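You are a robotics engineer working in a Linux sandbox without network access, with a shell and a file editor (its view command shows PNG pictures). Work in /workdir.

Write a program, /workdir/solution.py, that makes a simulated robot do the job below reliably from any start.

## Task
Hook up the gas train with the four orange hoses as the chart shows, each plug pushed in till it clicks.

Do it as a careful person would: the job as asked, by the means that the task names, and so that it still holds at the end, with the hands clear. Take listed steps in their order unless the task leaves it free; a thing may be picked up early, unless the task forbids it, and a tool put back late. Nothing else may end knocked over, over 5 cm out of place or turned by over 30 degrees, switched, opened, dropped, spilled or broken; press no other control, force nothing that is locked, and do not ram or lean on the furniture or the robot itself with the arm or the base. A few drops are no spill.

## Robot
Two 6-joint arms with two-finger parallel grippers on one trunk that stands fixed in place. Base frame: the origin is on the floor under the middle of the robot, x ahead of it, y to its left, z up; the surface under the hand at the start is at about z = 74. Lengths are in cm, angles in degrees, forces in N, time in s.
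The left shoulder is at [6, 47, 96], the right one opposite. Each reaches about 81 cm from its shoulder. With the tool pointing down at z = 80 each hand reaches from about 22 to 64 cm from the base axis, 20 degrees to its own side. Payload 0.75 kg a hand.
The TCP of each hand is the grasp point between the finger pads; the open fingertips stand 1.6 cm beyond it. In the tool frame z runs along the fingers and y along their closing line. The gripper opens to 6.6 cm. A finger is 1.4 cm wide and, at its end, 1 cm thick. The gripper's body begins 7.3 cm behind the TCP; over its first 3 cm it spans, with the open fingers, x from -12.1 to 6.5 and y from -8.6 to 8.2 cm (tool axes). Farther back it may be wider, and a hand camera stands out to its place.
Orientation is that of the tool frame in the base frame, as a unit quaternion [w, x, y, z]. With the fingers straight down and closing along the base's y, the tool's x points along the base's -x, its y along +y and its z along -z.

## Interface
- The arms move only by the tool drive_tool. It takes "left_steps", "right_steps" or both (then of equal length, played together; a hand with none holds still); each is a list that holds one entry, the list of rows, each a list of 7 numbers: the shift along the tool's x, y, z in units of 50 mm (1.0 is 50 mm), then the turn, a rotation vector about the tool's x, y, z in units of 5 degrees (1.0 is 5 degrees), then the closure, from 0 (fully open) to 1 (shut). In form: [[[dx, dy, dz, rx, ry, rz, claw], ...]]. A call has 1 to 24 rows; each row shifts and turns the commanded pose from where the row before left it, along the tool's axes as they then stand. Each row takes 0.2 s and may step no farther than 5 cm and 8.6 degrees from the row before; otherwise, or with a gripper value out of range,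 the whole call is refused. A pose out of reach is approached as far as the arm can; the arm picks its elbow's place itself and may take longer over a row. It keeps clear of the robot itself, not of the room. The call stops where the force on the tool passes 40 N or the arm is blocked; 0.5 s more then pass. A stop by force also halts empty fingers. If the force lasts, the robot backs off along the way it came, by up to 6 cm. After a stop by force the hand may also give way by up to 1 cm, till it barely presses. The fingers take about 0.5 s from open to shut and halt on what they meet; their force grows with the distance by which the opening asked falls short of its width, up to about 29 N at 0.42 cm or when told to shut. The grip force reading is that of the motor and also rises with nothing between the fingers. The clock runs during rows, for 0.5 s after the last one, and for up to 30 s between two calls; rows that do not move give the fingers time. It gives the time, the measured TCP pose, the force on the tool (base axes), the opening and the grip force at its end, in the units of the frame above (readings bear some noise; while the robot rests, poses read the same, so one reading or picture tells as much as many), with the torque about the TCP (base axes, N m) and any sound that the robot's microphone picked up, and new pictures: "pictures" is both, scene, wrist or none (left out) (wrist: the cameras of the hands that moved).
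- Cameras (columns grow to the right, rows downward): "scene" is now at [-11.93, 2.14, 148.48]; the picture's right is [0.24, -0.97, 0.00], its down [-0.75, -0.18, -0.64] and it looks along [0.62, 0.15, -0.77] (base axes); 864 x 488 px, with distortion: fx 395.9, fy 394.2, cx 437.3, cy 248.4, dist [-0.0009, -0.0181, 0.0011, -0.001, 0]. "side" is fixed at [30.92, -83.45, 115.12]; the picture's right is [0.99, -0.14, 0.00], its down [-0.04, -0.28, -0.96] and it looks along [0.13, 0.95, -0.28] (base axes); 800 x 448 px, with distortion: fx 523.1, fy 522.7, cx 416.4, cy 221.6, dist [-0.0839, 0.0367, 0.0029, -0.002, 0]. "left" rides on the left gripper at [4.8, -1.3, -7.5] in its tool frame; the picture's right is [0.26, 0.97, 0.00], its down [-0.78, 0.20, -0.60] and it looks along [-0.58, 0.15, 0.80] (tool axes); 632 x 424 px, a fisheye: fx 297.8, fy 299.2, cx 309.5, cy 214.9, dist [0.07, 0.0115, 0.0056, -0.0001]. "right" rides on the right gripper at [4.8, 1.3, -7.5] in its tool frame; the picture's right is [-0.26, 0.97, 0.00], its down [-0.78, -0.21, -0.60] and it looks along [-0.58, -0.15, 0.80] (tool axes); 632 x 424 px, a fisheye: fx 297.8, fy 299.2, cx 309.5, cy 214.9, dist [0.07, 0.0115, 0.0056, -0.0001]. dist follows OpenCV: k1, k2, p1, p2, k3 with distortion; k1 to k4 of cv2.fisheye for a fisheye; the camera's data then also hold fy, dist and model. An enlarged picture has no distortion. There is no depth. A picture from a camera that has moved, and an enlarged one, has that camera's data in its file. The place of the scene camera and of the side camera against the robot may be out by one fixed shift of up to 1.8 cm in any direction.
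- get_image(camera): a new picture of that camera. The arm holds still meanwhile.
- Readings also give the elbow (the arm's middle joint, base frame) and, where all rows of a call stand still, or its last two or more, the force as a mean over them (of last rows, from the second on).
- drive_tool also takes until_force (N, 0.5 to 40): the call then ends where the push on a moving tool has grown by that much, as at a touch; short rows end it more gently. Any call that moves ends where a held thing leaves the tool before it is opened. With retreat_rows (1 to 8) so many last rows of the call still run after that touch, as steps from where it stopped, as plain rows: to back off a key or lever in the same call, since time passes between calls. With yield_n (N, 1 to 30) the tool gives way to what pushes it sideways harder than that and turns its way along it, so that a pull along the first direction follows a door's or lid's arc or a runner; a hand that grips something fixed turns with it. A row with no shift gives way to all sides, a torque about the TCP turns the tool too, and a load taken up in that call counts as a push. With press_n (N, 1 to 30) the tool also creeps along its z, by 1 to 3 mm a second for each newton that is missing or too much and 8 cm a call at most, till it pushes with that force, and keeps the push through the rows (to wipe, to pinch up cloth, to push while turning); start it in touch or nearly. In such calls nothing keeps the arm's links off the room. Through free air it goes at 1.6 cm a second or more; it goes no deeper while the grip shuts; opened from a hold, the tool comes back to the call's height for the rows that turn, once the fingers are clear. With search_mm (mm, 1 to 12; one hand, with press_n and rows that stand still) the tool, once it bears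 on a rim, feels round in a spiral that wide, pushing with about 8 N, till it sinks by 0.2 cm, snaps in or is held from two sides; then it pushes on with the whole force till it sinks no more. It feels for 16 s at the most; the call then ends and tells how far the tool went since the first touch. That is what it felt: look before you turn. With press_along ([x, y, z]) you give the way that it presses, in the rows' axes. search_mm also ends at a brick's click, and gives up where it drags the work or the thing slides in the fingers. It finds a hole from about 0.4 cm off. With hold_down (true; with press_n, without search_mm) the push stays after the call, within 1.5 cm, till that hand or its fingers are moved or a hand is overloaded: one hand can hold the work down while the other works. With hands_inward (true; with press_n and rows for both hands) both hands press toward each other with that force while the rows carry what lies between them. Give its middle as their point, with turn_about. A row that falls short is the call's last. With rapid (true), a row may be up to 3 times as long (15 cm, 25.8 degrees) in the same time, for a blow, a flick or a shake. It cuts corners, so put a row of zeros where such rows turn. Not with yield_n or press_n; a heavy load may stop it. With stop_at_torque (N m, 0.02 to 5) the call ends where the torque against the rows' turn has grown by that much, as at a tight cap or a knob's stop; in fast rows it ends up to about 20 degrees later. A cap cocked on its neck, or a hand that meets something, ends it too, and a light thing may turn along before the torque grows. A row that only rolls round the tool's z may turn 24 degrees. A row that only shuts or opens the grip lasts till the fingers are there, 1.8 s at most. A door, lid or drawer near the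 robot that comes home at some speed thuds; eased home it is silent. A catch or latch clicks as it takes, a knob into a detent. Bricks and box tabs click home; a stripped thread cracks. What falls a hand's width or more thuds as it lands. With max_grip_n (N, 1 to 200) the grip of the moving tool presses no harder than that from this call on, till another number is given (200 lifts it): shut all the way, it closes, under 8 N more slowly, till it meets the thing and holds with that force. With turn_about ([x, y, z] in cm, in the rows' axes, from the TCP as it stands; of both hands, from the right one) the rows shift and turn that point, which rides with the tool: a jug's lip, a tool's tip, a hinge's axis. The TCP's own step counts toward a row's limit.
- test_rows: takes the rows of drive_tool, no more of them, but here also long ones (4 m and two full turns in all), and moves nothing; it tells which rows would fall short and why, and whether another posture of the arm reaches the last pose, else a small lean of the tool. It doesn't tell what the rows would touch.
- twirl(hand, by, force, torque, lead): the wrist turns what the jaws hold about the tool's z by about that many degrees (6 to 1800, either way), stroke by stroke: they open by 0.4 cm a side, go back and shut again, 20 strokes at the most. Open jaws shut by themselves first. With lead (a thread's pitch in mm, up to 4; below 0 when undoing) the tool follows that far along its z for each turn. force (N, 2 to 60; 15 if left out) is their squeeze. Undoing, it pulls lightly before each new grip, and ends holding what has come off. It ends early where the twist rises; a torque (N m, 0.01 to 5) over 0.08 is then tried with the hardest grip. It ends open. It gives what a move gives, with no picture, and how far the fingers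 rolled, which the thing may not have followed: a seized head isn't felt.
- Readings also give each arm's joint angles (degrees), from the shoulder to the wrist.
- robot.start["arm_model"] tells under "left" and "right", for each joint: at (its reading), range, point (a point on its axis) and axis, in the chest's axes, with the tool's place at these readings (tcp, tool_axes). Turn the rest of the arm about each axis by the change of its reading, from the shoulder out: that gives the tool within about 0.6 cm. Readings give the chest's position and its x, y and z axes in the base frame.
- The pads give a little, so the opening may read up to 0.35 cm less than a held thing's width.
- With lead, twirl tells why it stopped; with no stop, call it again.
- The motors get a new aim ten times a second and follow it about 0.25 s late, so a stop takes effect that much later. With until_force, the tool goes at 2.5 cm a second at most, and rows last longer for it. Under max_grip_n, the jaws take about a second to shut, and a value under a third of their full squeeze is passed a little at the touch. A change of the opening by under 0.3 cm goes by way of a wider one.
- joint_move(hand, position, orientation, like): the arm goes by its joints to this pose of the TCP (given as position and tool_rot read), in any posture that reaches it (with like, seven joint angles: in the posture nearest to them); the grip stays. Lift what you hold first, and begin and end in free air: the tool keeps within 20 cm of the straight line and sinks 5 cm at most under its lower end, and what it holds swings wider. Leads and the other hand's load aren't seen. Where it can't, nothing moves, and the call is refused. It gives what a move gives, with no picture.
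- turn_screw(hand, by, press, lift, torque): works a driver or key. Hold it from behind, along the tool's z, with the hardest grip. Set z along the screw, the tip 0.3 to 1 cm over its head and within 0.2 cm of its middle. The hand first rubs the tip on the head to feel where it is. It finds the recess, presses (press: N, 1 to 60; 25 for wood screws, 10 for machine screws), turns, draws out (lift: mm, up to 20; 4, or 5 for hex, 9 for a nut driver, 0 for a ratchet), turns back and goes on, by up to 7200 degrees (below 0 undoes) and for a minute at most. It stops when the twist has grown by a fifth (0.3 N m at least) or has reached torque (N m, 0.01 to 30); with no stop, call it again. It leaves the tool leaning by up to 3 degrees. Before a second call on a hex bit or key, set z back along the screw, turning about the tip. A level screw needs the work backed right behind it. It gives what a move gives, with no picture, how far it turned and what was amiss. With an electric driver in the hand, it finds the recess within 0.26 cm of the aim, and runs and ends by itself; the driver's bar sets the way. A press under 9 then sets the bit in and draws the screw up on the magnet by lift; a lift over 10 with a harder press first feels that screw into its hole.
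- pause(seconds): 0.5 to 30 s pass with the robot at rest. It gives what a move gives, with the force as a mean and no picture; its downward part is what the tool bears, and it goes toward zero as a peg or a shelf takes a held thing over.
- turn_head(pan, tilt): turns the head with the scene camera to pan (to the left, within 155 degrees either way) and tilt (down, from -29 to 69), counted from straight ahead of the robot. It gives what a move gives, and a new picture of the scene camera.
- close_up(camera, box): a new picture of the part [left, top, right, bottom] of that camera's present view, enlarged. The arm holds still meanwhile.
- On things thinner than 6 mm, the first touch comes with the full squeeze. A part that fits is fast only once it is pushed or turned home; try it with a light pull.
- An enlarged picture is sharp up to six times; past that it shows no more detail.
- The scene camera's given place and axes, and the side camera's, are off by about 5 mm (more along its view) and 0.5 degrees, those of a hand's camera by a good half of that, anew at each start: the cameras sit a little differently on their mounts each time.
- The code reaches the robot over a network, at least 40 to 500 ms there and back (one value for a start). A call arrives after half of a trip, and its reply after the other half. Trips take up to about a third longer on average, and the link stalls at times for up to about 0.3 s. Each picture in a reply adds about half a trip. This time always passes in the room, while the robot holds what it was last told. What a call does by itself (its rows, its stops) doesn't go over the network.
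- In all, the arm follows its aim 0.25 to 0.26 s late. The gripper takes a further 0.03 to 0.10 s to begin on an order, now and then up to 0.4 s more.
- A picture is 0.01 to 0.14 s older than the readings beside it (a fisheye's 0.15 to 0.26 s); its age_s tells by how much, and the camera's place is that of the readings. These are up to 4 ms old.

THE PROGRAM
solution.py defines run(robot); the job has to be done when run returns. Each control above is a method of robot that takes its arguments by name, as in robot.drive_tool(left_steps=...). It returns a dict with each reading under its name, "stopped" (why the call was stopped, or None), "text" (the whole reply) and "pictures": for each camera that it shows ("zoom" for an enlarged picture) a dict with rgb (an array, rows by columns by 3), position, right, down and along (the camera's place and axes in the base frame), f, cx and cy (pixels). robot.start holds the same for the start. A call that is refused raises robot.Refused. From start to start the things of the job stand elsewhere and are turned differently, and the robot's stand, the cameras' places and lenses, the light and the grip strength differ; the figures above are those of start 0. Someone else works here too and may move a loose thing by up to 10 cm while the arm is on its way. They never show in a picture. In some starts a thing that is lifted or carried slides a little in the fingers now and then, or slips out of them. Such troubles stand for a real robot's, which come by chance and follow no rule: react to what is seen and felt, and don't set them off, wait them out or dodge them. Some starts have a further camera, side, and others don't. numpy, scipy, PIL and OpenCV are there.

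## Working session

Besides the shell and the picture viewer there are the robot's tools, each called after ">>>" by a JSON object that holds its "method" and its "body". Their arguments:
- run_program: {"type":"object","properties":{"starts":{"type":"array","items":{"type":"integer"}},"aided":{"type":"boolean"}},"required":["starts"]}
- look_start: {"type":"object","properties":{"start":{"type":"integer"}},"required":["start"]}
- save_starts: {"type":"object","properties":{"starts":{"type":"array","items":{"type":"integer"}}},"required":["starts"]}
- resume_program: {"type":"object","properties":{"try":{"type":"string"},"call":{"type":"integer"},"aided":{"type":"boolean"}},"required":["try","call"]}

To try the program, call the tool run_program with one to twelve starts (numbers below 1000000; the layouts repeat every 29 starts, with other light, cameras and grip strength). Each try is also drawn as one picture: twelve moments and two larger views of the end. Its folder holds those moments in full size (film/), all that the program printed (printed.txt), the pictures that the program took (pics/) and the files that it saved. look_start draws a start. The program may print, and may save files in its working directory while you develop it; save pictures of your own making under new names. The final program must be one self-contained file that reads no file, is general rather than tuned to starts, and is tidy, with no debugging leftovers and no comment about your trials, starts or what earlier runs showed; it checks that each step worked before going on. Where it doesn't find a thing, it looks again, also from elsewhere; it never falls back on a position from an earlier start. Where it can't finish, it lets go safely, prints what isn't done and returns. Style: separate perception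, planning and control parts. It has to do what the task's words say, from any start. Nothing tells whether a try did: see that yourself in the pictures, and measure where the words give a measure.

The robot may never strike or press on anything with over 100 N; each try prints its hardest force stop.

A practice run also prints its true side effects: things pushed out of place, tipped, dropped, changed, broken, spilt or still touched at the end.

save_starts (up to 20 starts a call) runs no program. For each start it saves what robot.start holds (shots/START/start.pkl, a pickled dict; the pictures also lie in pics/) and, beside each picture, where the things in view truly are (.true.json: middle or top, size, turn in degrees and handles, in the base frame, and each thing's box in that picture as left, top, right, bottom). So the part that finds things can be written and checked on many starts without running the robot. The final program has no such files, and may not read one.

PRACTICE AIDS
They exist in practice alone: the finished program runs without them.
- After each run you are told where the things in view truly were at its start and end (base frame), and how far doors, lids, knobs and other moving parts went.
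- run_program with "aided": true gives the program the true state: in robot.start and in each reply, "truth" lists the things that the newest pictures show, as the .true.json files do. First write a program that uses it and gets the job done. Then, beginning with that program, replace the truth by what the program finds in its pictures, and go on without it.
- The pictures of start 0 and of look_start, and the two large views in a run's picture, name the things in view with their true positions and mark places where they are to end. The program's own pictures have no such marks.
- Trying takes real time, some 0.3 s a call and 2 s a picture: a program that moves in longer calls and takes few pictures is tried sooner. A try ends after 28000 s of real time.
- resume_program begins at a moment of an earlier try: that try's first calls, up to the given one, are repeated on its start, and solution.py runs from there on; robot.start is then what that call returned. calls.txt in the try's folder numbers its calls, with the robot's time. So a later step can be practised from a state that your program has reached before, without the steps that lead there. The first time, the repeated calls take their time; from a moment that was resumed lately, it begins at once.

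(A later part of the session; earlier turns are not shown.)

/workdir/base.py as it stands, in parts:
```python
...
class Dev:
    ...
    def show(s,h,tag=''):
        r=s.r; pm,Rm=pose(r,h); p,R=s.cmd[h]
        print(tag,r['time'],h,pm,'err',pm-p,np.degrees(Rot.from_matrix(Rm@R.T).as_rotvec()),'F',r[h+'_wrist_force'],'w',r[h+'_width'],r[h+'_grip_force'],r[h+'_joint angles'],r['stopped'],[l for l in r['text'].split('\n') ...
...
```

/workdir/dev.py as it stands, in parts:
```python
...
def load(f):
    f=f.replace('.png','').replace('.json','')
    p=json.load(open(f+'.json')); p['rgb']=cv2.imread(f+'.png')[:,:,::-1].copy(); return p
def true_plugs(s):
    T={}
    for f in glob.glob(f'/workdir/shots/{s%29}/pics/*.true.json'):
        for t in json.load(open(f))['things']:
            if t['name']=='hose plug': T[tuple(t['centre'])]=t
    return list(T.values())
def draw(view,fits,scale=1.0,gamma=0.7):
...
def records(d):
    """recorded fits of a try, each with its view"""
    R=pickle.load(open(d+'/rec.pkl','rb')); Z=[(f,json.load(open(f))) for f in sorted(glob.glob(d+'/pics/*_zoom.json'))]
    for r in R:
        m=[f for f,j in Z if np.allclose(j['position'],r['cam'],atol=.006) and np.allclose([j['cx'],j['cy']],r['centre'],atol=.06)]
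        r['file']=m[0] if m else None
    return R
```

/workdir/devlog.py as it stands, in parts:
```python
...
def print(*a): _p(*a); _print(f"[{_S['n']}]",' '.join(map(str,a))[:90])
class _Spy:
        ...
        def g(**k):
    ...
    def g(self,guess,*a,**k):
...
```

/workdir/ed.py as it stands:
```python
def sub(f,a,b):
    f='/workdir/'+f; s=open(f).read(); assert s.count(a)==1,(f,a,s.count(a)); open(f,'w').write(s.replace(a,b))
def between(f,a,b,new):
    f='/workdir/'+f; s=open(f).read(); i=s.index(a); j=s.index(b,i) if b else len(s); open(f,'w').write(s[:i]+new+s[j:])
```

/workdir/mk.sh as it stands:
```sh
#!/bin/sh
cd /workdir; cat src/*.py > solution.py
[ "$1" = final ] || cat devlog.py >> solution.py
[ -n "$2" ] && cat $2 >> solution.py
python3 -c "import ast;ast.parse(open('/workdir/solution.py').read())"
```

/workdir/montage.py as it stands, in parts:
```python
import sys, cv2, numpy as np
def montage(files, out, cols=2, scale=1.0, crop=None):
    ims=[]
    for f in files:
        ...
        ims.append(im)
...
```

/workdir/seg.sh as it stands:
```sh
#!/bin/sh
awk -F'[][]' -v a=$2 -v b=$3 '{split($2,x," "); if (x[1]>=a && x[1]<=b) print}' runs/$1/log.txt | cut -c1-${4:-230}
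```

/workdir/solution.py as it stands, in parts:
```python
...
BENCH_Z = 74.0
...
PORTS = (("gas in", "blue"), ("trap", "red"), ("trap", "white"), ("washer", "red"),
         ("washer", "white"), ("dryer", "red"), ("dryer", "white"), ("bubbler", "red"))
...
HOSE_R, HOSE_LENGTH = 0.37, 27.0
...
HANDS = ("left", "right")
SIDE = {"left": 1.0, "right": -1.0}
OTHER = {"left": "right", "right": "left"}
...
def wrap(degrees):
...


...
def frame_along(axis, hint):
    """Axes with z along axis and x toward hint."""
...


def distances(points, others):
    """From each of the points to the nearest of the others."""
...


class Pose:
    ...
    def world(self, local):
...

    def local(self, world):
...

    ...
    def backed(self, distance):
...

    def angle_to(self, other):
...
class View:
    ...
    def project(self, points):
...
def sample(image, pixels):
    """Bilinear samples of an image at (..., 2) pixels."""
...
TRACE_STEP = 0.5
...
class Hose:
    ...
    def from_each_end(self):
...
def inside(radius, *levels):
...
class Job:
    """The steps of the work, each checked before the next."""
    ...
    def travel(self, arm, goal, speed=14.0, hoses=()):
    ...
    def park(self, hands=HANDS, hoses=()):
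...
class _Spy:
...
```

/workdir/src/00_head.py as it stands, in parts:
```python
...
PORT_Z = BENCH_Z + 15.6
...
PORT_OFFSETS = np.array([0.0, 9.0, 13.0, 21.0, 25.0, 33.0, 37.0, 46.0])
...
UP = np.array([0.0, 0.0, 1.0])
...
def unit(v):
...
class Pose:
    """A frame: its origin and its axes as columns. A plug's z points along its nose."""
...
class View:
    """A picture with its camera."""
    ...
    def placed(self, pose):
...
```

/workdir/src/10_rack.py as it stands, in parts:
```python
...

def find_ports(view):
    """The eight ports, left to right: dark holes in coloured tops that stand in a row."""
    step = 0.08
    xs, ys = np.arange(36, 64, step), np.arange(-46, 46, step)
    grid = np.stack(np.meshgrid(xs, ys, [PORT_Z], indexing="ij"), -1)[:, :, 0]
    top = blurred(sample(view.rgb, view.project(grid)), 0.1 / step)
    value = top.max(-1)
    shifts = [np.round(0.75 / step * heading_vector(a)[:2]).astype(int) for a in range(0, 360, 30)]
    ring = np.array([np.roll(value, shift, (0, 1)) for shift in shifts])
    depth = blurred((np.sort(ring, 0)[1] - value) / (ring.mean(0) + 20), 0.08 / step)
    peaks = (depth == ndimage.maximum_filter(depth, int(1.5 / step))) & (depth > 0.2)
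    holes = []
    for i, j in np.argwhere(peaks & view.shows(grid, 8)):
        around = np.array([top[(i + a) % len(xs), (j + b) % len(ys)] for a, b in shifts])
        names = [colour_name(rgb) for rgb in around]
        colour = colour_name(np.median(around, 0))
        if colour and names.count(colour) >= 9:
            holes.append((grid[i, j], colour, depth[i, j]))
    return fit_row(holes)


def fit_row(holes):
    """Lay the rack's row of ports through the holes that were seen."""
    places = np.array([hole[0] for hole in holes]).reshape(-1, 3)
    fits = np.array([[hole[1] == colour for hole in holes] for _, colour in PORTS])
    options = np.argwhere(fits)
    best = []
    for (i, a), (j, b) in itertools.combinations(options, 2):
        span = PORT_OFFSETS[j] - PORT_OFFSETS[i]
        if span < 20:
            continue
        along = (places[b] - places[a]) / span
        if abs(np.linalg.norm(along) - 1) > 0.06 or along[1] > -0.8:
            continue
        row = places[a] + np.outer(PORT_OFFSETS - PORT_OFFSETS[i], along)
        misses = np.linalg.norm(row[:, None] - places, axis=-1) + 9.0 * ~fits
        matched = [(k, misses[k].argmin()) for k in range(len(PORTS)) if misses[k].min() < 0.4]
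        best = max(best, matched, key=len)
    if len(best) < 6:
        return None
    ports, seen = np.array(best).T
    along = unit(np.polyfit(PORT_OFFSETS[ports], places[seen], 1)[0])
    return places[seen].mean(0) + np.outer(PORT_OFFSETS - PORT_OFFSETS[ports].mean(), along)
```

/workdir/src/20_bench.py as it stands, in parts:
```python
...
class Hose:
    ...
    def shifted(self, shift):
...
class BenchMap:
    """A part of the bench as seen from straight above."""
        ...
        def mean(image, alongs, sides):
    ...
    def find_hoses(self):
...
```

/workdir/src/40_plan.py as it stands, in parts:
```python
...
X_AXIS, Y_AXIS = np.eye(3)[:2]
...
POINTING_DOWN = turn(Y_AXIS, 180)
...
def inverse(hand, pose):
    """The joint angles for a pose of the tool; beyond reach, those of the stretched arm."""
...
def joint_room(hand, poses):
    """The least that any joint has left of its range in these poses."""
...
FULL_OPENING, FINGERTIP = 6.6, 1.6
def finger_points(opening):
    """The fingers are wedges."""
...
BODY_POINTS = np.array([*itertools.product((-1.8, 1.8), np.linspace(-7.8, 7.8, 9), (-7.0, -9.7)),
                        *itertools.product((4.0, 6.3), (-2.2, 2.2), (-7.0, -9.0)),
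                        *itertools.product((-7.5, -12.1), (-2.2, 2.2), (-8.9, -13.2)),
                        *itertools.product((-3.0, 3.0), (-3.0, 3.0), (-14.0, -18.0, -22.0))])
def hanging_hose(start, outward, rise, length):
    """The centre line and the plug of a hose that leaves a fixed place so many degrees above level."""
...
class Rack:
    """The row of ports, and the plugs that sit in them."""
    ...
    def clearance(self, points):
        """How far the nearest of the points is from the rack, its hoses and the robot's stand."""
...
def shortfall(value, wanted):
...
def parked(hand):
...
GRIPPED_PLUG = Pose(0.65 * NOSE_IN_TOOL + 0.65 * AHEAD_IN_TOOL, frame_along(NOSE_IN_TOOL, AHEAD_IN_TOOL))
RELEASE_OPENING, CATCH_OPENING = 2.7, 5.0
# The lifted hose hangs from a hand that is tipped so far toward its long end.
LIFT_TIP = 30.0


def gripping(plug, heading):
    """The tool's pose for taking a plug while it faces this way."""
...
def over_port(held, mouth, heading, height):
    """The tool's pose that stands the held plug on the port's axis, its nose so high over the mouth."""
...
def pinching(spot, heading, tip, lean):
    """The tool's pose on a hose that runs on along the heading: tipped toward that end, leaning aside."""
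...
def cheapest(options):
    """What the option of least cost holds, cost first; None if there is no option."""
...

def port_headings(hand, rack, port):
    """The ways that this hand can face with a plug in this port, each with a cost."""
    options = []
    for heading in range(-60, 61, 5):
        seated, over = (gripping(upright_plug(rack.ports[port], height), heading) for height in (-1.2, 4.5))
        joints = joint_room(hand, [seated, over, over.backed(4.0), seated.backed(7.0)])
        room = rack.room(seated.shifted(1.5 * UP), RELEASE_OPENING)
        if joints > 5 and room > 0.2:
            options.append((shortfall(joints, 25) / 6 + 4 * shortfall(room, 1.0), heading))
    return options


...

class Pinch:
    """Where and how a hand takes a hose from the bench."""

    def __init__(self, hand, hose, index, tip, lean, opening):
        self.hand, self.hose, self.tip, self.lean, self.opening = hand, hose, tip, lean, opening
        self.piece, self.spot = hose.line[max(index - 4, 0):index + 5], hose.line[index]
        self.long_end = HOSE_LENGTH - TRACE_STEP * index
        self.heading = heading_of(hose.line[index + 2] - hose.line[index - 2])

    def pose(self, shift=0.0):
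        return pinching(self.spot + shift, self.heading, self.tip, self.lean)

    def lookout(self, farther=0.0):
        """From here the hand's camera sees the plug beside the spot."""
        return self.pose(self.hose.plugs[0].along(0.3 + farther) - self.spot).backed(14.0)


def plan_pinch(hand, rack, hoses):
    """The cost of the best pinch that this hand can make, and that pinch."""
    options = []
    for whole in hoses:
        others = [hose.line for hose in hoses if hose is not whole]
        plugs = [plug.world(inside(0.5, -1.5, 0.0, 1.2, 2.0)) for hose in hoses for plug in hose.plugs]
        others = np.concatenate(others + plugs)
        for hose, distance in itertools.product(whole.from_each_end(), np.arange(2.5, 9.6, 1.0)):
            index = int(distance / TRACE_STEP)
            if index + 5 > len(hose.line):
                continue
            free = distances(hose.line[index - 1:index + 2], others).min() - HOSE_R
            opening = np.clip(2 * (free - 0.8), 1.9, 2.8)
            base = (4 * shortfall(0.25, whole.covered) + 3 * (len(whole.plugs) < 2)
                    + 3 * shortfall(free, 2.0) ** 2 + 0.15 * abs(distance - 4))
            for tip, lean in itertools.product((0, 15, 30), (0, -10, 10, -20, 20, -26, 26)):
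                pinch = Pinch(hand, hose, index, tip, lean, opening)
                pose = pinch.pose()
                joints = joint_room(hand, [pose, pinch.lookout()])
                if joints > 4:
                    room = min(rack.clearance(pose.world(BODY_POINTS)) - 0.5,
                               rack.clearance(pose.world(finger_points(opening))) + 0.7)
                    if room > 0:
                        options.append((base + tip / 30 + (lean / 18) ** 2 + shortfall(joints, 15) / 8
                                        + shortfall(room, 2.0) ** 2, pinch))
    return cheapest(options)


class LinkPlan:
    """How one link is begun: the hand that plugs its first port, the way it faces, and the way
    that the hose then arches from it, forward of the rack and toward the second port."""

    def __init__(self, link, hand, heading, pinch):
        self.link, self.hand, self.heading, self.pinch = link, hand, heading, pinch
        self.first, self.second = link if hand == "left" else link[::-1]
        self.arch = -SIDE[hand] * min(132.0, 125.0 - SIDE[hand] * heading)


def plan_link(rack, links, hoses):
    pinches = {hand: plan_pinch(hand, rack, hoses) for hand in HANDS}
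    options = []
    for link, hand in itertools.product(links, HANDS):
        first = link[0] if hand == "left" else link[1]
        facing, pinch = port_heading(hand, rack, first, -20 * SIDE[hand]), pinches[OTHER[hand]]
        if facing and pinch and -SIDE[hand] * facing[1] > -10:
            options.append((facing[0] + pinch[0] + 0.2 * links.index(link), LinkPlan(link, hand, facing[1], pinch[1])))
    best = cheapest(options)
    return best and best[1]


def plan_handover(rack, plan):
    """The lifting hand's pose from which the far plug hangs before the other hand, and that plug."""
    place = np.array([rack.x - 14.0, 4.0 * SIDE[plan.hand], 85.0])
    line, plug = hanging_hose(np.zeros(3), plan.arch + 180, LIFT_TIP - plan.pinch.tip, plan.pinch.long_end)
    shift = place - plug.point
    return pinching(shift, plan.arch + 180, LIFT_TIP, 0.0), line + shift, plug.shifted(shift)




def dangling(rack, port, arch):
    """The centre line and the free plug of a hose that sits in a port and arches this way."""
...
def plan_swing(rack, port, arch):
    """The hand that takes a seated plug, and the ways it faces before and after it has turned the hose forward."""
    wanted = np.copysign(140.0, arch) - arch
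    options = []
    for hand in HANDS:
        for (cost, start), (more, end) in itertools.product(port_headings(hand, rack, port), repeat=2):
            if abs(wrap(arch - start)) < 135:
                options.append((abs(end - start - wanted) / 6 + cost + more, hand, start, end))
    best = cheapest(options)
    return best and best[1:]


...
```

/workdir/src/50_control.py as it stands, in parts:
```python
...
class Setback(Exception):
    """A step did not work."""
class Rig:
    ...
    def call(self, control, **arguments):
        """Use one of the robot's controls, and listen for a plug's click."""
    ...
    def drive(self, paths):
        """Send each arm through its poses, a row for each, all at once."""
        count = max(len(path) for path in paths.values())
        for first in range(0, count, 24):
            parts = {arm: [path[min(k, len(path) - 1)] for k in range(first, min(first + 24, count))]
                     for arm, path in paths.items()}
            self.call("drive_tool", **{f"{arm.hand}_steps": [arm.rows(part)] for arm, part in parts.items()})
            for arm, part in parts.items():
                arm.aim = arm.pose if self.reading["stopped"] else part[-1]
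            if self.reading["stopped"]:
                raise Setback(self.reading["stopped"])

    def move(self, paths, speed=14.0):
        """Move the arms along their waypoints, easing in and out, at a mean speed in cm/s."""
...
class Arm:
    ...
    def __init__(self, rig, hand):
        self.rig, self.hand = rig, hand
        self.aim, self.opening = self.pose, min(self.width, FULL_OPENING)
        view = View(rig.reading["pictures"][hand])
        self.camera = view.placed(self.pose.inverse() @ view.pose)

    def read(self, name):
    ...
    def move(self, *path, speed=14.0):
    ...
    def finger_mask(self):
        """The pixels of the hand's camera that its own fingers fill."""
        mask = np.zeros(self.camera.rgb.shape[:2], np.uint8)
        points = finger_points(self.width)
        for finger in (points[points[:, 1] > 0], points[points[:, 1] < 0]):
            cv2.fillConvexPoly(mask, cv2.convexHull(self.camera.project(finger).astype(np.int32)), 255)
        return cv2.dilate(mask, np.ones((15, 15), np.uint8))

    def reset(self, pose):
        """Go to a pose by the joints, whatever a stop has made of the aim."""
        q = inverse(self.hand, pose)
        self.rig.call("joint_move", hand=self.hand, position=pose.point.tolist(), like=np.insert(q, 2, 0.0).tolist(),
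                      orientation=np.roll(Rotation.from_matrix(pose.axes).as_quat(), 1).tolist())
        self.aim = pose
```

```bash
cd /workdir; rm -f v/a.png; python3 montage.py v/a.png 2 0.9 runs/025_start5/pics/009_right.png runs/025_start5/pics/014_right.png runs/025_start5/pics/038_right.png runs/025_start5/film/02*.png; ls runs/025_start5/pics | grep png | sed -n 14,26p; ./seg.sh 025_start5 29 56 140
```

```text
033_right.png
036_right.png
038_right.png
050_scene.png
051_zoom.png
055_right.png
057_right.png
060_right.png
062_right.png
077_zoom.png
079_zoom.png
083_zoom.png
084_zoom.png
[ 29    62s] snap_to_hose [-0.04 -0.01  0.  ]
[ 30    64s]     r [ 33.09 -29.37  77.24] F[2 0 2] w2.81 q[ 33  20 127   0  33 -69] 
[ 31    64s] snap_to_hose [-0.05 -0.01  0.  ]
[ 31    64s] == touch_bench []
[ 32    65s]     r [ 33.12 -29.37  76.51] F[-1  0  7] w2.79 q[ 33  21 127   0  32 -69] 
[ 33    66s]     r [ 33.07 -29.41  76.46] F[-3  0  4] w2.76 q[ 33  21 127   0  32 -69] 
[ 34    67s]     r [ 33.04 -29.44  76.44] F[-2  0  4] w2.77 q[ 33  21 127   0  32 -69] 
[ 35    69s]     r [ 33.02 -29.52  76.37] F[-2  0  3] w0.01 q[ 33  21 127   0  32 -68] 
[ 36    71s]     r [ 32.53 -29.88  80.17] F[-1 -1 -4] w0.01 q[ 33  15 127   0  40 -68] 
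[ 36    71s] Setback: the fingers did not close on one hose
[ 36    71s] == recover []
[ 37    72s]     r [ 32.49 -29.9   80.21] F[ 0 -1 -3] w2.67 q[ 33  15 126   0  41 -68] 
[ 38    74s]     r [ 32.61 -29.83  86.97] F[ 0 -1 -4] w2.67 q[ 33   5 123   0  54 -68] 
[ 39    79s]     r [ 27.84 -42.91 103.58] F[ 0  1 -2] w2.67 q[ 10 -25 119   1  87   9] 
[ 39    79s] == begin_link []
[ 39    79s] == survey []
[ 41    80s] find_hoses [([[25.1, -6.8], [34.4, -36.2]], 0.04), ([[36.3, -28.8], [35.2, 2.0]], 0.07), ([[31.4, -15.8], [23.8, 14.0]], 0.08),
[ 41    80s] PLAN (1, 3) left heading -15 arch -132.0 pinch [ 32.8  -30.48  74.37] long 23.5 hd 102 tip 0 lean 0 open 2.8 cpu 5.3
[ 41    80s] == pinch_hose []
[ 42    94s]     r [ 34.75 -36.46  92.77] F[0 0 3] w2.77 q[ 20  -4 121   1  62 -82] 
[ 43    95s]     r [ 34.77 -36.38  90.32] F[1 0 2] w2.77 q[ 20  -2 124   1  57 -82] 
[ 44    95s] shift_from (array([-0.43,  1.22,  0.  ]), [array([ 35.9 , -27.58]), array([ 34.35, -35.05])])
[ 45    98s]     r [ 32.53 -29.21  83.63] F[ 1 -1  2] w2.77 q[ 34   9 126   0  45 -69] 
[ 46    98s] snap_to_hose [ 0.43  0.09 -0.  ]
[ 47   100s]     r [ 32.77 -29.05  78.79] F[1 1 2] w2.77 q[ 34  17 127   0  36 -69] 
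[ 48   100s] snap_to_hose [-0.02 -0.    0.  ]
[ 49   102s]     r [ 32.8  -29.14  77.22] F[1 0 3] w2.77 q[ 34  20 127   0  33 -68] 
[ 50   102s] snap_to_hose [-0.03 -0.01  0.  ]
[ 50   102s] == touch_bench []
[ 51   103s]     r [ 32.74 -29.14  76.39] F[1 0 2] w2.77 q[ 34  21 127   0  32 -68] 
[ 52   104s]     r [ 32.75 -29.16  75.89] F[1 0 2] w2.77 q[ 34  22 127   0  31 -68] 
[ 53   105s]     r [ 32.75 -29.19  75.62] F[-1 -2  8] w2.74 q[ 34  22 127   0  30 -68] 
[ 54   106s]     r [ 32.76 -29.19  75.62] F[-1 -1  8] w2.74 q[ 34  22 127   0  30 -68] 
[ 55   107s]     r [ 32.75 -29.19  75.62] F[-1 -1  8] w2.77 q[ 34  22 127   0  30 -68] 
[ 56   109s]     r [ 32.83 -29.17  75.6 ] F[-1 -2  4] w0.52 q[ 34  22 127  -1  30 -68] 
```

View /workdir/v/a.png

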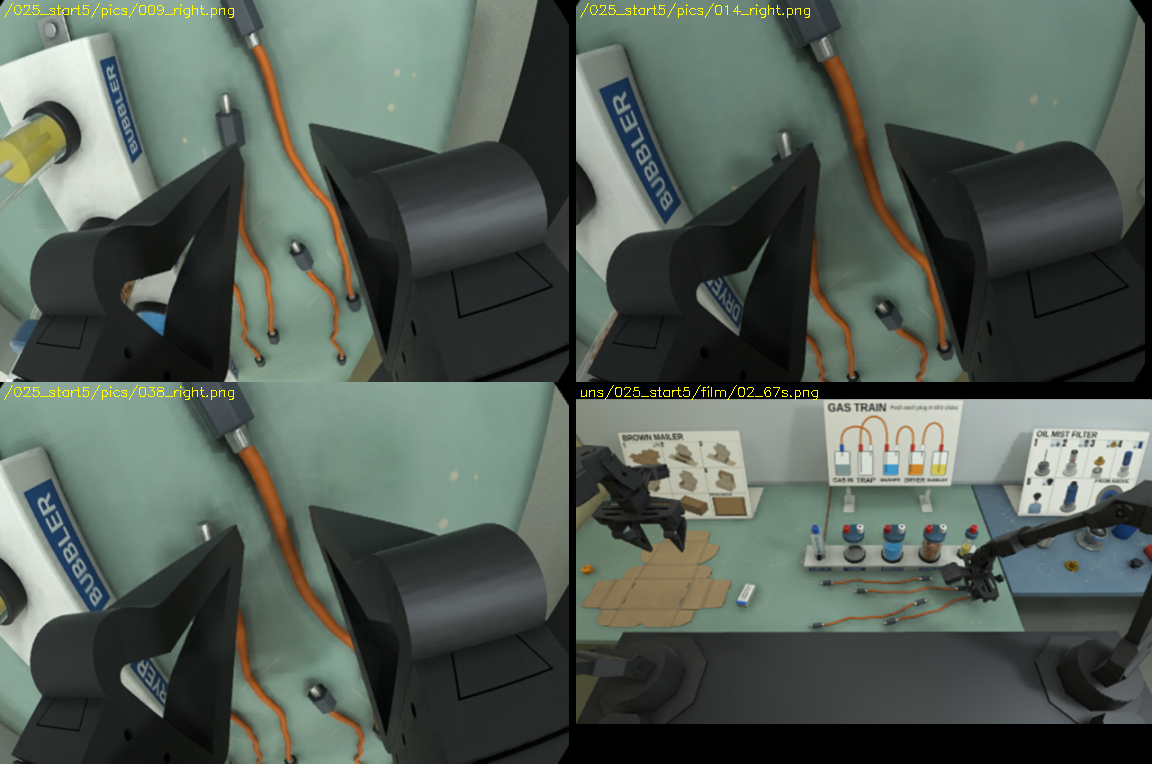

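```bash
cd /workdir; ./seg.sh 025_start4 160 172 150; for d in runs/024_* runs/025_*; do [ -f $d/log.txt ] && L=$d/log.txt || L=$d/printed.txt; echo $d; awk '/ARCH/{a=$NF; k="D"} /== hand_over/{k="H"} /PlugFinder find/{l=$0} /== plug_in/{sub(/.*true/,"",l); printf "%s%s%s; ", k, (k=="D"?a:""), l}' $L | sed 's/yaw //g; s/tilt /t/g; s/\.0 / /g'; echo; done
```

```text
[160   302s] ARCH 138
[160   302s] == spot_hanging_plug [0]
[161   308s]     r [31.6  -9.82 88.52] F[-2 -4  1] w4.97 q[ 73  18 116 -71  46 131] 
[162   309s]     r [32.75 -9.41 87.29] F[-2 -4  2] w4.97 q[ 71  21 115 -73  44 132] 
[163   309s] PlugFinder find [40.42 -8.42 79.61] [-0.1   0.23 -0.97] s0.48 d[-1.42 -0.81 -2.01] true [41.0, -8.3, 80.1] yaw -22.0 tilt 22
[163   309s] == take_plug [0]
[164   314s]     r [36.47 -9.04 83.12] F[-3 -4  2] w4.97 q[ 67  30 113 -87  41 145] 
[165   314s] PlugFinder find [41.24 -8.7  79.53] [ 0.02  0.24 -0.97] s0.43 d[ 0.81 -0.28 -0.08] true [41.0, -8.3, 80.1] yaw -22.0 tilt 22
[166   318s]     r [40.45 -8.75 80.09] F[-2 -4  3] w4.97 q[  65   40  108 -102   50  161] 
[167   318s] PlugFinder find [41.19 -9.02 79.83] [ 0.41  0.08 -0.91] s0.40 d[-0.05 -0.32  0.31] true [41.0, -8.3, 80.1] yaw -22.0 tilt 22
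[168   324s]     r [39.29 -9.15 80.3 ] F[-2 -4  3] w4.97 q[  70   48  106 -104   68  162] ["right hand out of reach, approached as far as the arm can:
[169   324s] PlugFinder find [40.85 -9.03 79.77] [ 0.2   0.16 -0.97] s0.39 d[-0.34 -0.02 -0.06] true [41.0, -8.3, 80.1] yaw -22.0 tilt 22
[170   328s]     r [39.69 -8.83 80.19] F[-2 -4  4] w4.97 q[  68   46  106 -104   62  161] 
[171   328s] PlugFinder find [40.78 -8.94 79.7 ] [ 0.16  0.15 -0.98] s0.39 d[-0.06  0.09 -0.07] true [41.0, -8.3, 80.1] yaw -22.0 tilt 22
[172   333s]     r [39.72 -8.77 80.1 ] F[-2 -2  2] w1.55 q[  68   46  106 -104   62  161] 
[172   333s] == plug_in [6, 5]
runs/024_start1
H [39.4, 3.6, 84.4] 28 t20; H [45.3, -14.0, 79.8] -79 t20; D-120 [46.2, -12.7, 80.3] -77 t12; D-120 [45.9, -12.7, 80.4] -75 t11; H [39.5, 3.8, 87.1] -107 t20; H [42.9, 3.5, 79.8] 40 t18; H [39.5, 3.7, 86.0] -111 t22; H [47.3, 10.1, 79.8] 71 t16; H [39.3, -2.3, 82.6] 120 t18; H [40.8, -9.3, 79.8] -18 t20; 
runs/024_start2

runs/024_start6
H [37.3, -6.8, 86.2] -18 t21; H [42.3, 12.8, 80.9] 95 t21; H [39.0, 2.6, 82.6] 37 t15; 
runs/024_start7
H [38.4, 4.0, 84.0] 34 t17; H [44.5, -13.5, 80.1] -101 t20; H [38.9, 4.5, 84.3] -98 t18; H [38.9, 8.2, 80.6] -13 t21; H [38.9, -4.2, 83.9] -29 t18; H [49.0, -4.4, 81.5] 57 t21; H [39.0, 3.5, 82.3] 48 t18; H [51.1, 10.2, 81.5] -68 t21; 
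runs/025_start0
H [40.6, -4.2, 86.1] -34 t30; D135 [42.4, 12.4, 80.4] 122 t18; H [41.5, 2.8, 83.9] -98 t21; D-144 [40.2, 10.1, 80.3] 2 t19; H [38.9, -1.4, 81.0] 110 t11; D126 [43.6, 1.3, 79.8] -51 t19; H [39.7, -3.8, 83.5] -26 t20; D123 [44.8, -10.5, 80.3] 64 t20; 
runs/025_start2
H [32.9, -5.4, 85.0] -5 t21; D120 [40.4, 17.5, 80.1] 58 t20; 
runs/025_start3
H [39.3, 1.7, 80.8] 26 t14; D-120 [45.2, -13.9, 80.1] -79 t20; H [39.6, 2.2, 81.4] -102 t14; D-120 [45.0, 2.2, 79.9] 57 t19; 
runs/025_start4
H [41.4, 3.1, 83.9] -107 t19; D-144 [39.8, -8.8, 79.7] 19 t19; H [40.4, -2.0, 81.5] 112 t14; D138 [41.0, -8.3, 80.1] -22 t22; D138 [41.6, -9.3, 80.5] -16 t16; H [44.1, 1.2, 84.3] -106 t18; D-123 [44.2, 2.6, 79.7] 59 t19; H [41.9, 0.3, 82.2] 41 t14; D-150 [39.3, 16.6, 80.0] -82 t19; 
runs/025_start5
H [34.6, 2.9, 83.5] -112 t18; D-150 [33.6, -1.0, 81.3] -13 t21; H [33.7, -4.1, 85.0] -9 t18; D117 [41.7, 18.1, 81.0] 45 t22; H [33.7, -4.6, 86.1] 115 t20; 
runs/025_start6
H [37.3, -6.4, 86.1] -17 t21; D126 [43.5, 13.8, 81.2] 82 t21; H [39.2, 3.4, 83.8] 34 t18; D-150 [39.6, 12.2, 81.3] -92 t20; H [37.3, -5.3, 83.2] 108 t18; D159 [38.7, -5.9, 79.2] 32 t17; H [37.8, -5.5, 85.9] -16 t21; D117 [46.7, -10.4, 80.6] 50 t20; 
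runs/025_start8
H [39.9, -3.9, 84.3] -17 t18; D120 [44.4, 14.3, 81.2] 77 t21; H [40.6, 3.7, 83.4] 37 t23; D-126 [43.6, 7.6, 80.7] -70 t20; H [39.6, -3.9, 82.5] 119 t17; D150 [39.2, -4.2, 79.3] 5 t18; H [40.1, -3.9, 83.7] -33 t18; D129 [43.1, -11.7, 81.0] 75 t21; 
runs/025_start9
H [33.9, -5.0, 84.8] -2 t22; D135 [36.1, 10.1, 80.9] 64 t21; H [33.3, -3.7, 83.1] 114 t18; D132 [38.1, -2.3, 79.2] -47 t19; 
```

```bash
cd /workdir; cat > /tmp/a.py <<'EOF'
import sys; sys.path.insert(0,'/workdir')
from dev import *
R=records('runs/025_start3'); out=[]
for r in R:
    if r['n'] in (224,228):
        v=View(load(r['file'])); g=Pose(*r['guess']); print(r['file'],g.point,r['args'],v.size)
        out.append(draw(v,[(plug_outline,g)]+([(plug_outline,Pose(*r['res'][:2]))] if r['res'] else []),1.0))
h=max(o.shape[0] for o in out)
cv2.imwrite('v/a.png',np.hstack([np.pad(o,((0,h-o.shape[0]),(0,0),(0,0))) for o in out]))
EOF
rm -f v/a.png; python3 /tmp/a.py
```

```text
runs/025_start3/pics/260_zoom.json [39.18 -4.   85.  ] (7.0,) [632. 632.]
runs/025_start3/pics/265_zoom.json [39.18 -4.   85.  ] (10.0,) [632. 632.]
```

View /workdir/v/a.png

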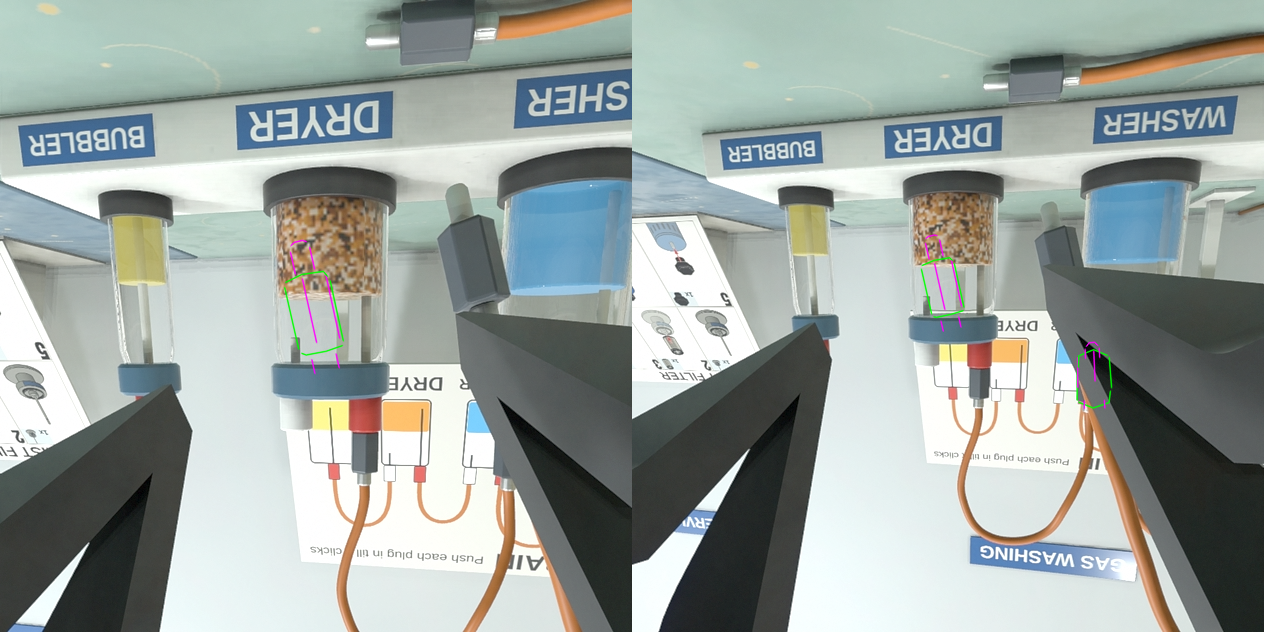

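```bash
cd /workdir; cp -r src old/src3; python3 - <<'EOF'
from ed import *
sub('src/10_rack.py','''    along = unit(np.polyfit(PORT_OFFSETS[ports], places[seen], 1)[0])
    return places[seen].mean(0) + np.outer(PORT_OFFSETS - PORT_OFFSETS[ports].mean(), along)
''','''    along, first = np.polyfit(PORT_OFFSETS[ports], places[seen], 1)
    return first + np.outer(PORT_OFFSETS, along)


def true_to_scale(view, ports):
    """The row's known length tells how high the camera truly is: its shift, and the ports from there."""
    stretch = np.linalg.norm(ports[-1] - ports[0]) / PORT_OFFSETS[-1]
    rays = (ports - view.pose.point) / stretch
    shift = (PORT_Z - rays[0, 2] - view.pose.point[2]) * UP
    return shift, view.pose.point + shift + rays
''')
EOF
cat > /tmp/a.py <<'EOF'
import sys; sys.path.insert(0,'/workdir')
from dev import *
for d in sorted(glob.glob('runs/025_*')+glob.glob('runs/024_start[17]')+glob.glob('runs/007*')):
    s=int(d.split('start')[1])
    Z=sorted(glob.glob(d+'/pics/*_zoom.png'))
    if not Z: continue
    v=View(load(Z[0])); P=find_ports(v)
    if P is None: print(d,None); continue
    sh,P=true_to_scale(v,P); v=v.placed(v.pose.shifted(sh))
    H=BenchMap(v,(12,-52),(P[:,0].mean()-3.7,52)).find_hoses()
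    T=np.array([t['centre'] for t in true_plugs(s)])
    E=[p.point-T[np.linalg.norm(T-p.point,axis=1).argmin()] for h in H for p in h.plugs]
    print(d,sh[2].round(2),'rack err',((P[:,0].mean()%5)-2.5+2.5)%5-2.5 if 0 else round((P[:,0].mean()-52.5+2.5)%5-2.5,2),'hose err',np.median(E,0)[:2])
EOF
python3 /tmp/a.py; grep -l "left the tool" runs/*/log.txt runs/*/printed.txt
```

```text
runs/007_start0 -2.26 rack err 1.49 hose err [ 1.5  -0.96]
runs/007_start1 -0.74 rack err 0.93 hose err [0.91 0.98]
runs/007_start10 -0.86 rack err -0.21 hose err [-0.28  0.05]
runs/007_start11 -1.44 rack err 0.27 hose err [ 0.2  -0.12]
runs/007_start2 -1.95 rack err 0.38 hose err [0.37 1.67]
runs/007_start3 -1.06 rack err -0.26 hose err [-0.24  0.36]
runs/007_start4 -2.44 rack err 0.78 hose err [0.71 1.04]
runs/007_start5 -0.31 rack err -0.01 hose err [-0.12 -0.98]
runs/007_start6 -1.18 rack err 1.59 hose err [1.49 0.05]
runs/007_start7 -0.7 rack err 0.89 hose err [0.83 1.03]
runs/007_start8 -1.58 rack err 0.06 hose err [ 0.11 -0.53]
runs/007_start9 -1.03 rack err 0.85 hose err [ 0.76 -0.64]
runs/024_start1 -0.74 rack err 0.92 hose err [0.88 1.  ]
runs/024_start7 -0.7 rack err 0.9 hose err [0.84 1.05]
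runs/025_start0 -2.22 rack err 1.55 hose err [ 1.52 -1.1 ]
runs/025_start2 -1.95 rack err 0.39 hose err [0.39 1.65]
runs/025_start3 -0.99 rack err -0.19 hose err [-0.19  0.38]
runs/025_start4 -2.44 rack err 0.79 hose err [0.71 1.06]
runs/025_start5 -0.31 rack err 0.01 hose err [-0.08 -0.98]
runs/025_start6 -1.18 rack err 1.59 hose err [1.47 0.05]
runs/025_start8 -1.51 rack err 0.15 hose err [ 0.14 -0.52]
runs/025_start9 -1.09 rack err 0.8 hose err [ 0.72 -0.63]
runs/024_start1/printed.txt
```

```bash
cd /workdir; grep -n -B8 -A6 "left the tool" runs/024_start1/printed.txt | cut -c1-260 | head -30; python3 - <<'EOF'
import sys; sys.path.insert(0,'/workdir')
from dev import *
for s in range(29):
    T=np.array([t['centre'] for t in true_plugs(s)])
    print(s,len(T),'x',T[:,0].min(),T[:,0].max(),'y',T[:,1].min(),T[:,1].max(),end=' | ' if s%3<2 else '\n')
print([t['centre'][:2] for t in true_plugs(12)])
EOF
```

```text
625-[423   777s]     l [42.66  9.1  78.43] F[-3  4  2] w2.75 q[ 51  39  88 -22  39 -33] 
626-[424   777s] snap_to_hose [-0.19  0.03 -0.  ]
627-[425   779s]     l [42.71  8.88 76.92] F[-3  4  2] w2.75 q[ 51  41  88 -21  38 -33] 
628-[426   779s] snap_to_hose [-0.05  0.01 -0.  ]
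629-[426   779s] == touch_bench []
630-[427   780s]     l [42.87  8.83 76.43] F[-9  9 11] w2.82 q[ 51  42  87 -22  38 -33] 
631-[428   781s]     l [42.91  8.81 76.41] F[-13  11  17] w2.9 q[ 51  42  87 -22  38 -33] 
632-[429   783s]     l [43.29  8.5  76.28] F[-8  7 10] w0.0 q[ 51  43  86 -22  37 -33] 
633:[430   784s]     l [42.68  9.36 77.35] F[-4  4  2] w0.0 q[ 51  40  88 -21  39 -33] ['stopped in row 6 (left hand): the held thing left the tool; the commanded pose is now the measured one']
634:Setback: stopped in row 6 (left hand): the held thing left the tool; the commanded pose is now the measured one
635-[430   784s] == recover []
636-[431   786s]     l [42.77  9.18 77.37] F[-1  0  1] w2.68 q[ 51  41  88 -21  38 -33] 
637-[432   788s]     l [40.63  9.78 83.14] F[ 4 -5 -3] w2.68 q[ 52  32  92 -20  44 -34] 
638-[433   793s]     l [ 28.04  42.96 103.45] F[4 0 2] w2.68 q[  9 -26 120   1  85   8] 
639-[433   793s] == begin_link []
640-[433   793s] == survey []
0 8 x 26.2 45.4 y -23.7 15.9 | 1 8 x 27.8 43.1 y -22.3 21.6 | 2 8 x 25.8 40.2 y -35.8 12.3
3 8 x 27.9 45.2 y -12.3 27.0 | 4 8 x 32.3 44.8 y -18.3 26.3 | 5 8 x 23.7 39.7 y -34.9 15.1
6 8 x 27.7 43.7 y -30.2 23.2 | 7 8 x 22.4 45.2 y -17.8 23.6 | 8 8 x 29.8 45.0 y -22.1 22.2
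9 8 x 26.0 37.7 y -14.6 32.2 | 10 8 x 23.1 40.1 y -8.2 33.4 | 11 8 x 28.1 45.2 y -16.4 26.1
12 8 x 18.5 34.6 y -19.8 23.7 | 13 8 x 26.7 44.9 y -21.9 28.0 | 14 8 x 29.5 44.0 y -36.0 21.7
15 8 x 31.3 45.6 y -22.2 29.4 | 16 8 x 22.7 40.8 y -21.4 27.0 | 17 8 x 24.2 39.7 y -19.0 27.8
18 8 x 28.4 45.0 y -27.1 26.5 | 19 8 x 23.3 39.0 y -30.8 22.5 | 20 8 x 24.9 41.9 y -25.1 28.3
21 8 x 25.6 39.8 y -24.9 19.5 | 22 8 x 32.0 45.3 y -22.6 28.4 | 23 8 x 27.7 46.0 y -5.4 36.2
24 8 x 28.3 44.0 y -35.4 16.6 | 25 8 x 25.5 39.6 y -11.2 33.9 | 26 8 x 29.5 46.2 y -26.2 25.8
27 8 x 29.0 46.4 y -15.7 37.3 | 28 8 x 28.9 44.8 y -19.8 27.9 | [[31.2, 23.7], [34.6, -7.1], [31.6, 13.4], [28.4, -17.4], [24.0, 19.3], [23.8, -11.7], [22.4, 10.9], [18.5, -19.8]]
```

```bash
cd /workdir; python3 - <<'EOF'
from ed import *
f='src/10_rack.py'
sub(f,'''def find_ports(view):
    """The eight ports, left to right: dark holes in coloured tops that stand in a row."""
''','''def find_holes(view):
    """The places and colours of open ports: dark holes in coloured tops."""
''')
sub(f,'''            holes.append((grid[i, j], colour, depth[i, j]))
    return fit_row(holes)


def fit_row(holes):
    """Lay the rack's row of ports through the holes that were seen."""
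''','''            holes.append((grid[i, j], colour))
    return holes


def open_ports(view, ports):
    """The ports whose holes show."""
    return {k for place, colour in find_holes(view) for k, port in enumerate(ports)
            if colour == PORTS[k][1] and np.linalg.norm(place - port) < 0.5}


def find_ports(view):
    """The eight ports, left to right: the rack's row, laid through the holes that show."""
    holes = find_holes(view)
''')

f='src/40_plan.py'
between(f,'def port_headings(','class Pinch:','''def port_headings(hand, rack, port, held=GRIPPED_PLUG, spare=5.0):
    """The ways that this hand can face with a plug in this port, each with a cost."""
    options = []
    for heading in range(-60, 61, 5):
        seated, over = (over_port(held, Pose(rack.ports[port], np.eye(3)), heading, height) for height in (-1.2, 4.5))
        joints = joint_room(hand, [seated, over, over.backed(4.0), seated.backed(7.0)])
        room = rack.room(seated.shifted(1.5 * UP), RELEASE_OPENING)
        if joints > spare and room > 0.2:
            options.append((shortfall(joints, 25) / 6 + 4 * shortfall(room, 1.0), heading))
    return options


def port_heading(hand, rack, port, wanted, held=GRIPPED_PLUG):
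    """The cost of plugging this port with this hand, and the way to face for it."""
    return cheapest([(cost + abs(heading - wanted) / 20, heading)
                     for cost, heading in port_headings(hand, rack, port, held)])


def watching(plug, heading):
    """The tool's pose for finding a plug that should hang about there."""
    return gripping(plug, heading).backed(11.0).shifted(-1.0 * UP)


def catch_room(hand, rack, poses):
    """What the joints have left in these poses, and how far the open hand keeps from everything."""
    low = min(pose.world(BODY_POINTS)[:, 2].min() for pose in poses) - BENCH_Z
    return joint_room(hand, poses), min(low + 0.5, *(rack.room(pose, CATCH_OPENING) for pose in poses))


def catch_heading(hand, rack, plug, hose_heading, wanted):
    """The cost of taking a hanging plug with this hand, and the way to face for it."""
    options = []
    for heading in range(-70, 71, 5):
        pose = gripping(plug, heading)
        joints, room = catch_room(hand, rack, [pose, pose.backed(4.5), watching(plug, heading)])
        if joints > 4 and room > 1.0 and abs(wrap(hose_heading - heading)) < 135:
            options.append((abs(heading - wanted) / 20 + shortfall(joints, 25) / 6 + shortfall(room, 3.0), heading))
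    return cheapest(options)


def catching(hand, rack, plug, heading):
    """The tool's pose on a hanging plug, leaning with it as far as there is room."""
    for lean in (1.0, 0.75, 0.5, 0.25, 0.0):
        pose = gripping(Pose(plug.point, frame_along(lean * plug.axis - (1 - lean) * UP, X_AXIS)), heading)
        joints, room = catch_room(hand, rack, [pose, pose.backed(4.5)])
        if joints > 3 and room > 0.6:
            break
    return pose


def with_room(rack, pose):
    """The pose, raised as far as the open hand needs to clear the robot's stand."""
    while rack.room(pose, FULL_OPENING) < 1.0:
        pose = pose.shifted(0.5 * UP)
    return pose


''')
between(f,'def plan_pinch(','class LinkPlan:','''def plan_pinch(hand, rack, hoses, failed, farthest=9.5):
    """The cost of the best pinch that this hand can make within so far of a plug, and that pinch."""
    options, shunned = [], [pinch.spot for pinch in failed if pinch.hand == hand]
    plugs = [plug.world(inside(0.9, -1.2, 0.0, 1.2, 1.8)) for hose in hoses for plug in hose.plugs]
    for whole in hoses:
        others = np.concatenate([hose.line for hose in hoses if hose is not whole] + plugs)
        for hose, distance in itertools.product(whole.from_each_end(), np.arange(2.5, farthest + 0.1)):
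            index = int(distance / TRACE_STEP)
            if index + 5 > len(hose.line):
                continue
            free = distances(hose.line[index - 1:index + 2], others).min() - HOSE_R
            opening = np.clip(2 * (free - 1.2), 1.9, 2.8)
            base = (4 * shortfall(0.25, whole.covered) + 3 * (len(whole.plugs) < 2) + 2 * shortfall(free, 2.4) ** 2
                    + 0.15 * abs(distance - 4) + 1.5 * np.sum(distances(shunned, hose.line[index:index + 1]) < 1.5))
            if options and base > cheapest(options)[0]:
                continue
            for tip, lean in itertools.product((0, 15, 30), (0, -10, 10, -20, 20, -26, 26)):
                pinch = Pinch(hand, hose, index, tip, lean, opening)
                pose = pinch.pose()
                joints = joint_room(hand, [pose, pinch.lookout()])
                if joints > 4:
                    body = np.concatenate([pose.backed(back).world(BODY_POINTS) for back in (0.0, 2.0, 4.0, 6.0, 8.0)])
                    room = min(rack.clearance(body) - 0.5, rack.clearance(pose.world(finger_points(opening))) + 0.7)
                    if room > 0:
                        options.append((base + tip / 30 + (lean / 18) ** 2 + shortfall(joints, 15) / 8
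                                        + shortfall(room, 2.0) ** 2, pinch))
    return cheapest(options)


def plan_fetch(rack, hoses, failed):
    """Any pinch at all, for a hose that must first be laid in a better place."""
    best = cheapest(filter(None, (plan_pinch(hand, rack, hoses, failed, HOSE_LENGTH / 2) for hand in HANDS)))
    return best and best[1]


''')
between(f,'def plan_link(','def plan_handover(','''def plan_link(rack, links, hoses, failed):
    """The easiest link to begin, mindful of the plans that have failed."""
    pinches = {hand: plan_pinch(hand, rack, hoses, [plan.pinch for plan in failed]) for hand in HANDS}
    options = []
    for link, hand in itertools.product(links, HANDS):
        first = link[0] if hand == "left" else link[1]
        facing, pinch = port_heading(hand, rack, first, -20 * SIDE[hand]), pinches[OTHER[hand]]
        if facing and pinch and -SIDE[hand] * facing[1] > -10:
            repeats = sum(plan.link == link and plan.hand == hand for plan in failed)
            options.append((facing[0] + pinch[0] + 0.2 * links.index(link) + 0.5 * repeats,
                            LinkPlan(link, hand, facing[1], pinch[1])))
    best = cheapest(options)
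    return best and best[1]


''')
sub(f,'''    place = np.array([rack.x - 14.0, 4.0 * SIDE[plan.hand], 85.0])
    line, plug = hanging_hose(np.zeros(3), plan.arch + 180, LIFT_TIP - plan.pinch.tip, plan.pinch.long_end)
    shift = place - plug.point
    return pinching(shift, plan.arch + 180, LIFT_TIP, 0.0), line + shift, plug.shifted(shift)




''','''    place = np.array([rack.x - 14.0, 3.5 * SIDE[plan.hand], 89.0])
    line, plug = hanging_hose(np.zeros(3), plan.arch + 180, LIFT_TIP - plan.pinch.tip - PINCH_DROOP, plan.pinch.long_end)
    shift = place - plug.point
    return pinching(shift, plan.arch + 180, LIFT_TIP, 0.0), line + shift, plug.shifted(shift)


''')
sub(f,'''# The lifted hose hangs from a hand that is tipped so far toward its long end.
LIFT_TIP = 30.0
''','''# The lifted hose hangs from a hand that is tipped so far toward its long end, and droops in the fingers.
LIFT_TIP, PINCH_DROOP = 30.0, 7.0
''')
sub(f,'''in itertools.product(port_headings(hand, rack, port), repeat=2):''','''in itertools.product(port_headings(hand, rack, port, spare=12.0), repeat=2):''')

f='src/50_control.py'
sub(f,'''            for arm, part in parts.items():
                arm.aim = arm.pose if self.reading["stopped"] else part[-1]
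            if self.reading["stopped"]:
                raise Setback(self.reading["stopped"])
''','''            trouble = self.reading["stopped"] or ("out of reach" in self.reading["text"] and "a pose was out of reach")
            for arm, part in parts.items():
                arm.aim = arm.pose if trouble else part[-1]
            if trouble:
                for arm in self.arms.values():
                    arm.adrift = True
                raise Setback(trouble)
''')
sub(f,'''        self.aim, self.opening = self.pose, min(self.width, FULL_OPENING)
''','''        self.aim, self.opening = self.pose, min(self.width, FULL_OPENING)
        # Rows are steps from the last aim, which is known only roughly after a call has ended early.
        self.adrift = False
''')
between(f,'    def reset(self, pose):',None,'''    def fix_aim(self):
        """If the aim is in doubt, set it anew by a move of the joints."""
        if self.adrift:
            q = inverse(self.hand, self.aim)
            self.rig.call("joint_move", hand=self.hand, position=self.aim.point.tolist(),
                          orientation=np.roll(Rotation.from_matrix(self.aim.axes).as_quat(), 1).tolist(),
                          like=np.insert(q, 2, 0.0).tolist())
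            self.adrift = False


''') if False else None
s=open(f).read(); i=s.index('    def reset(self, pose):')
open(f,'w').write(s[:i]+'''    def fix_aim(self):
        """If the aim is in doubt, set it anew by a move of the joints."""
        if self.adrift:
            self.adrift = False
            self.rig.call("joint_move", hand=self.hand, position=self.aim.point.tolist(),
                          orientation=np.roll(Rotation.from_matrix(self.aim.axes).as_quat(), 1).tolist(),
                          like=np.insert(inverse(self.hand, self.aim), 2, 0.0).tolist())


''')
sub(f,'''        return cv2.dilate(mask, np.ones((15, 15), np.uint8))
''','''        return cv2.dilate(mask, np.ones((15, 15), np.uint8))

    def hides(self, point):
        """Whether the fingers stand between the camera and the point."""
        return sample(cv2.erode(self.finger_mask(), np.ones((21, 21), np.uint8)), self.camera.project(self.pose.local(point))) > 0
''')
EOF
cat ed.py; cat > /tmp/t_sync.py <<'EOF'

def run(robot):
    robot=_Spy(robot); job=Job(robot); job.park()
    job.rack=Rack(np.array([[60,20-o,PORT_Z] for o in PORT_OFFSETS]))
    arm=job.arms['right']
    g=gripping(Pose([27,-4,92],POINTING_DOWN),0)
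    job.travel(arm,g)
    for k in range(2):
        try: arm.move(g.shifted(-12*UP),g.shifted(-12*UP+[0,-3,0]),speed=6)
        except Setback as e: print(e, arm.pose.point, arm.aim.point)
        arm.move(arm.aim.shifted(3*UP))
        print('before',arm.pose.point,arm.aim.point,arm.pose.angle_to(arm.aim))
        if k==0:
            for a in job.arms.values(): a.fix_aim()
        print('after',arm.pose.point,arm.aim.point,arm.pose.angle_to(arm.aim))
        job.travel(arm,parked('right')); print('parked',arm.pose.point,arm.pose.angle_to(arm.aim))
        arm.fix_aim(); print('parked',arm.pose.point,arm.pose.angle_to(arm.aim))
        job.travel(arm,g)
    try: arm.move(g.shifted(-12*UP),speed=6)
    except Setback as e: print(e, arm.pose.point, arm.aim.point)
    try: arm.fix_aim()
    except Setback as e: print(e)
    print('after',arm.pose.point,arm.aim.point,arm.pose.angle_to(arm.aim))
EOF
./mk.sh dev /tmp/t_sync.py; tail -3 solution.py
```

```text
def sub(f,a,b):
    f='/workdir/'+f; s=open(f).read(); assert s.count(a)==1,(f,a,s.count(a)); open(f,'w').write(s.replace(a,b))
def between(f,a,b,new):
    f='/workdir/'+f; s=open(f).read(); i=s.index(a); j=s.index(b,i) if b else len(s); open(f,'w').write(s[:i]+new+s[j:])
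    try: arm.fix_aim()
    except Setback as e: print(e)
    print('after',arm.pose.point,arm.aim.point,arm.pose.angle_to(arm.aim))
```

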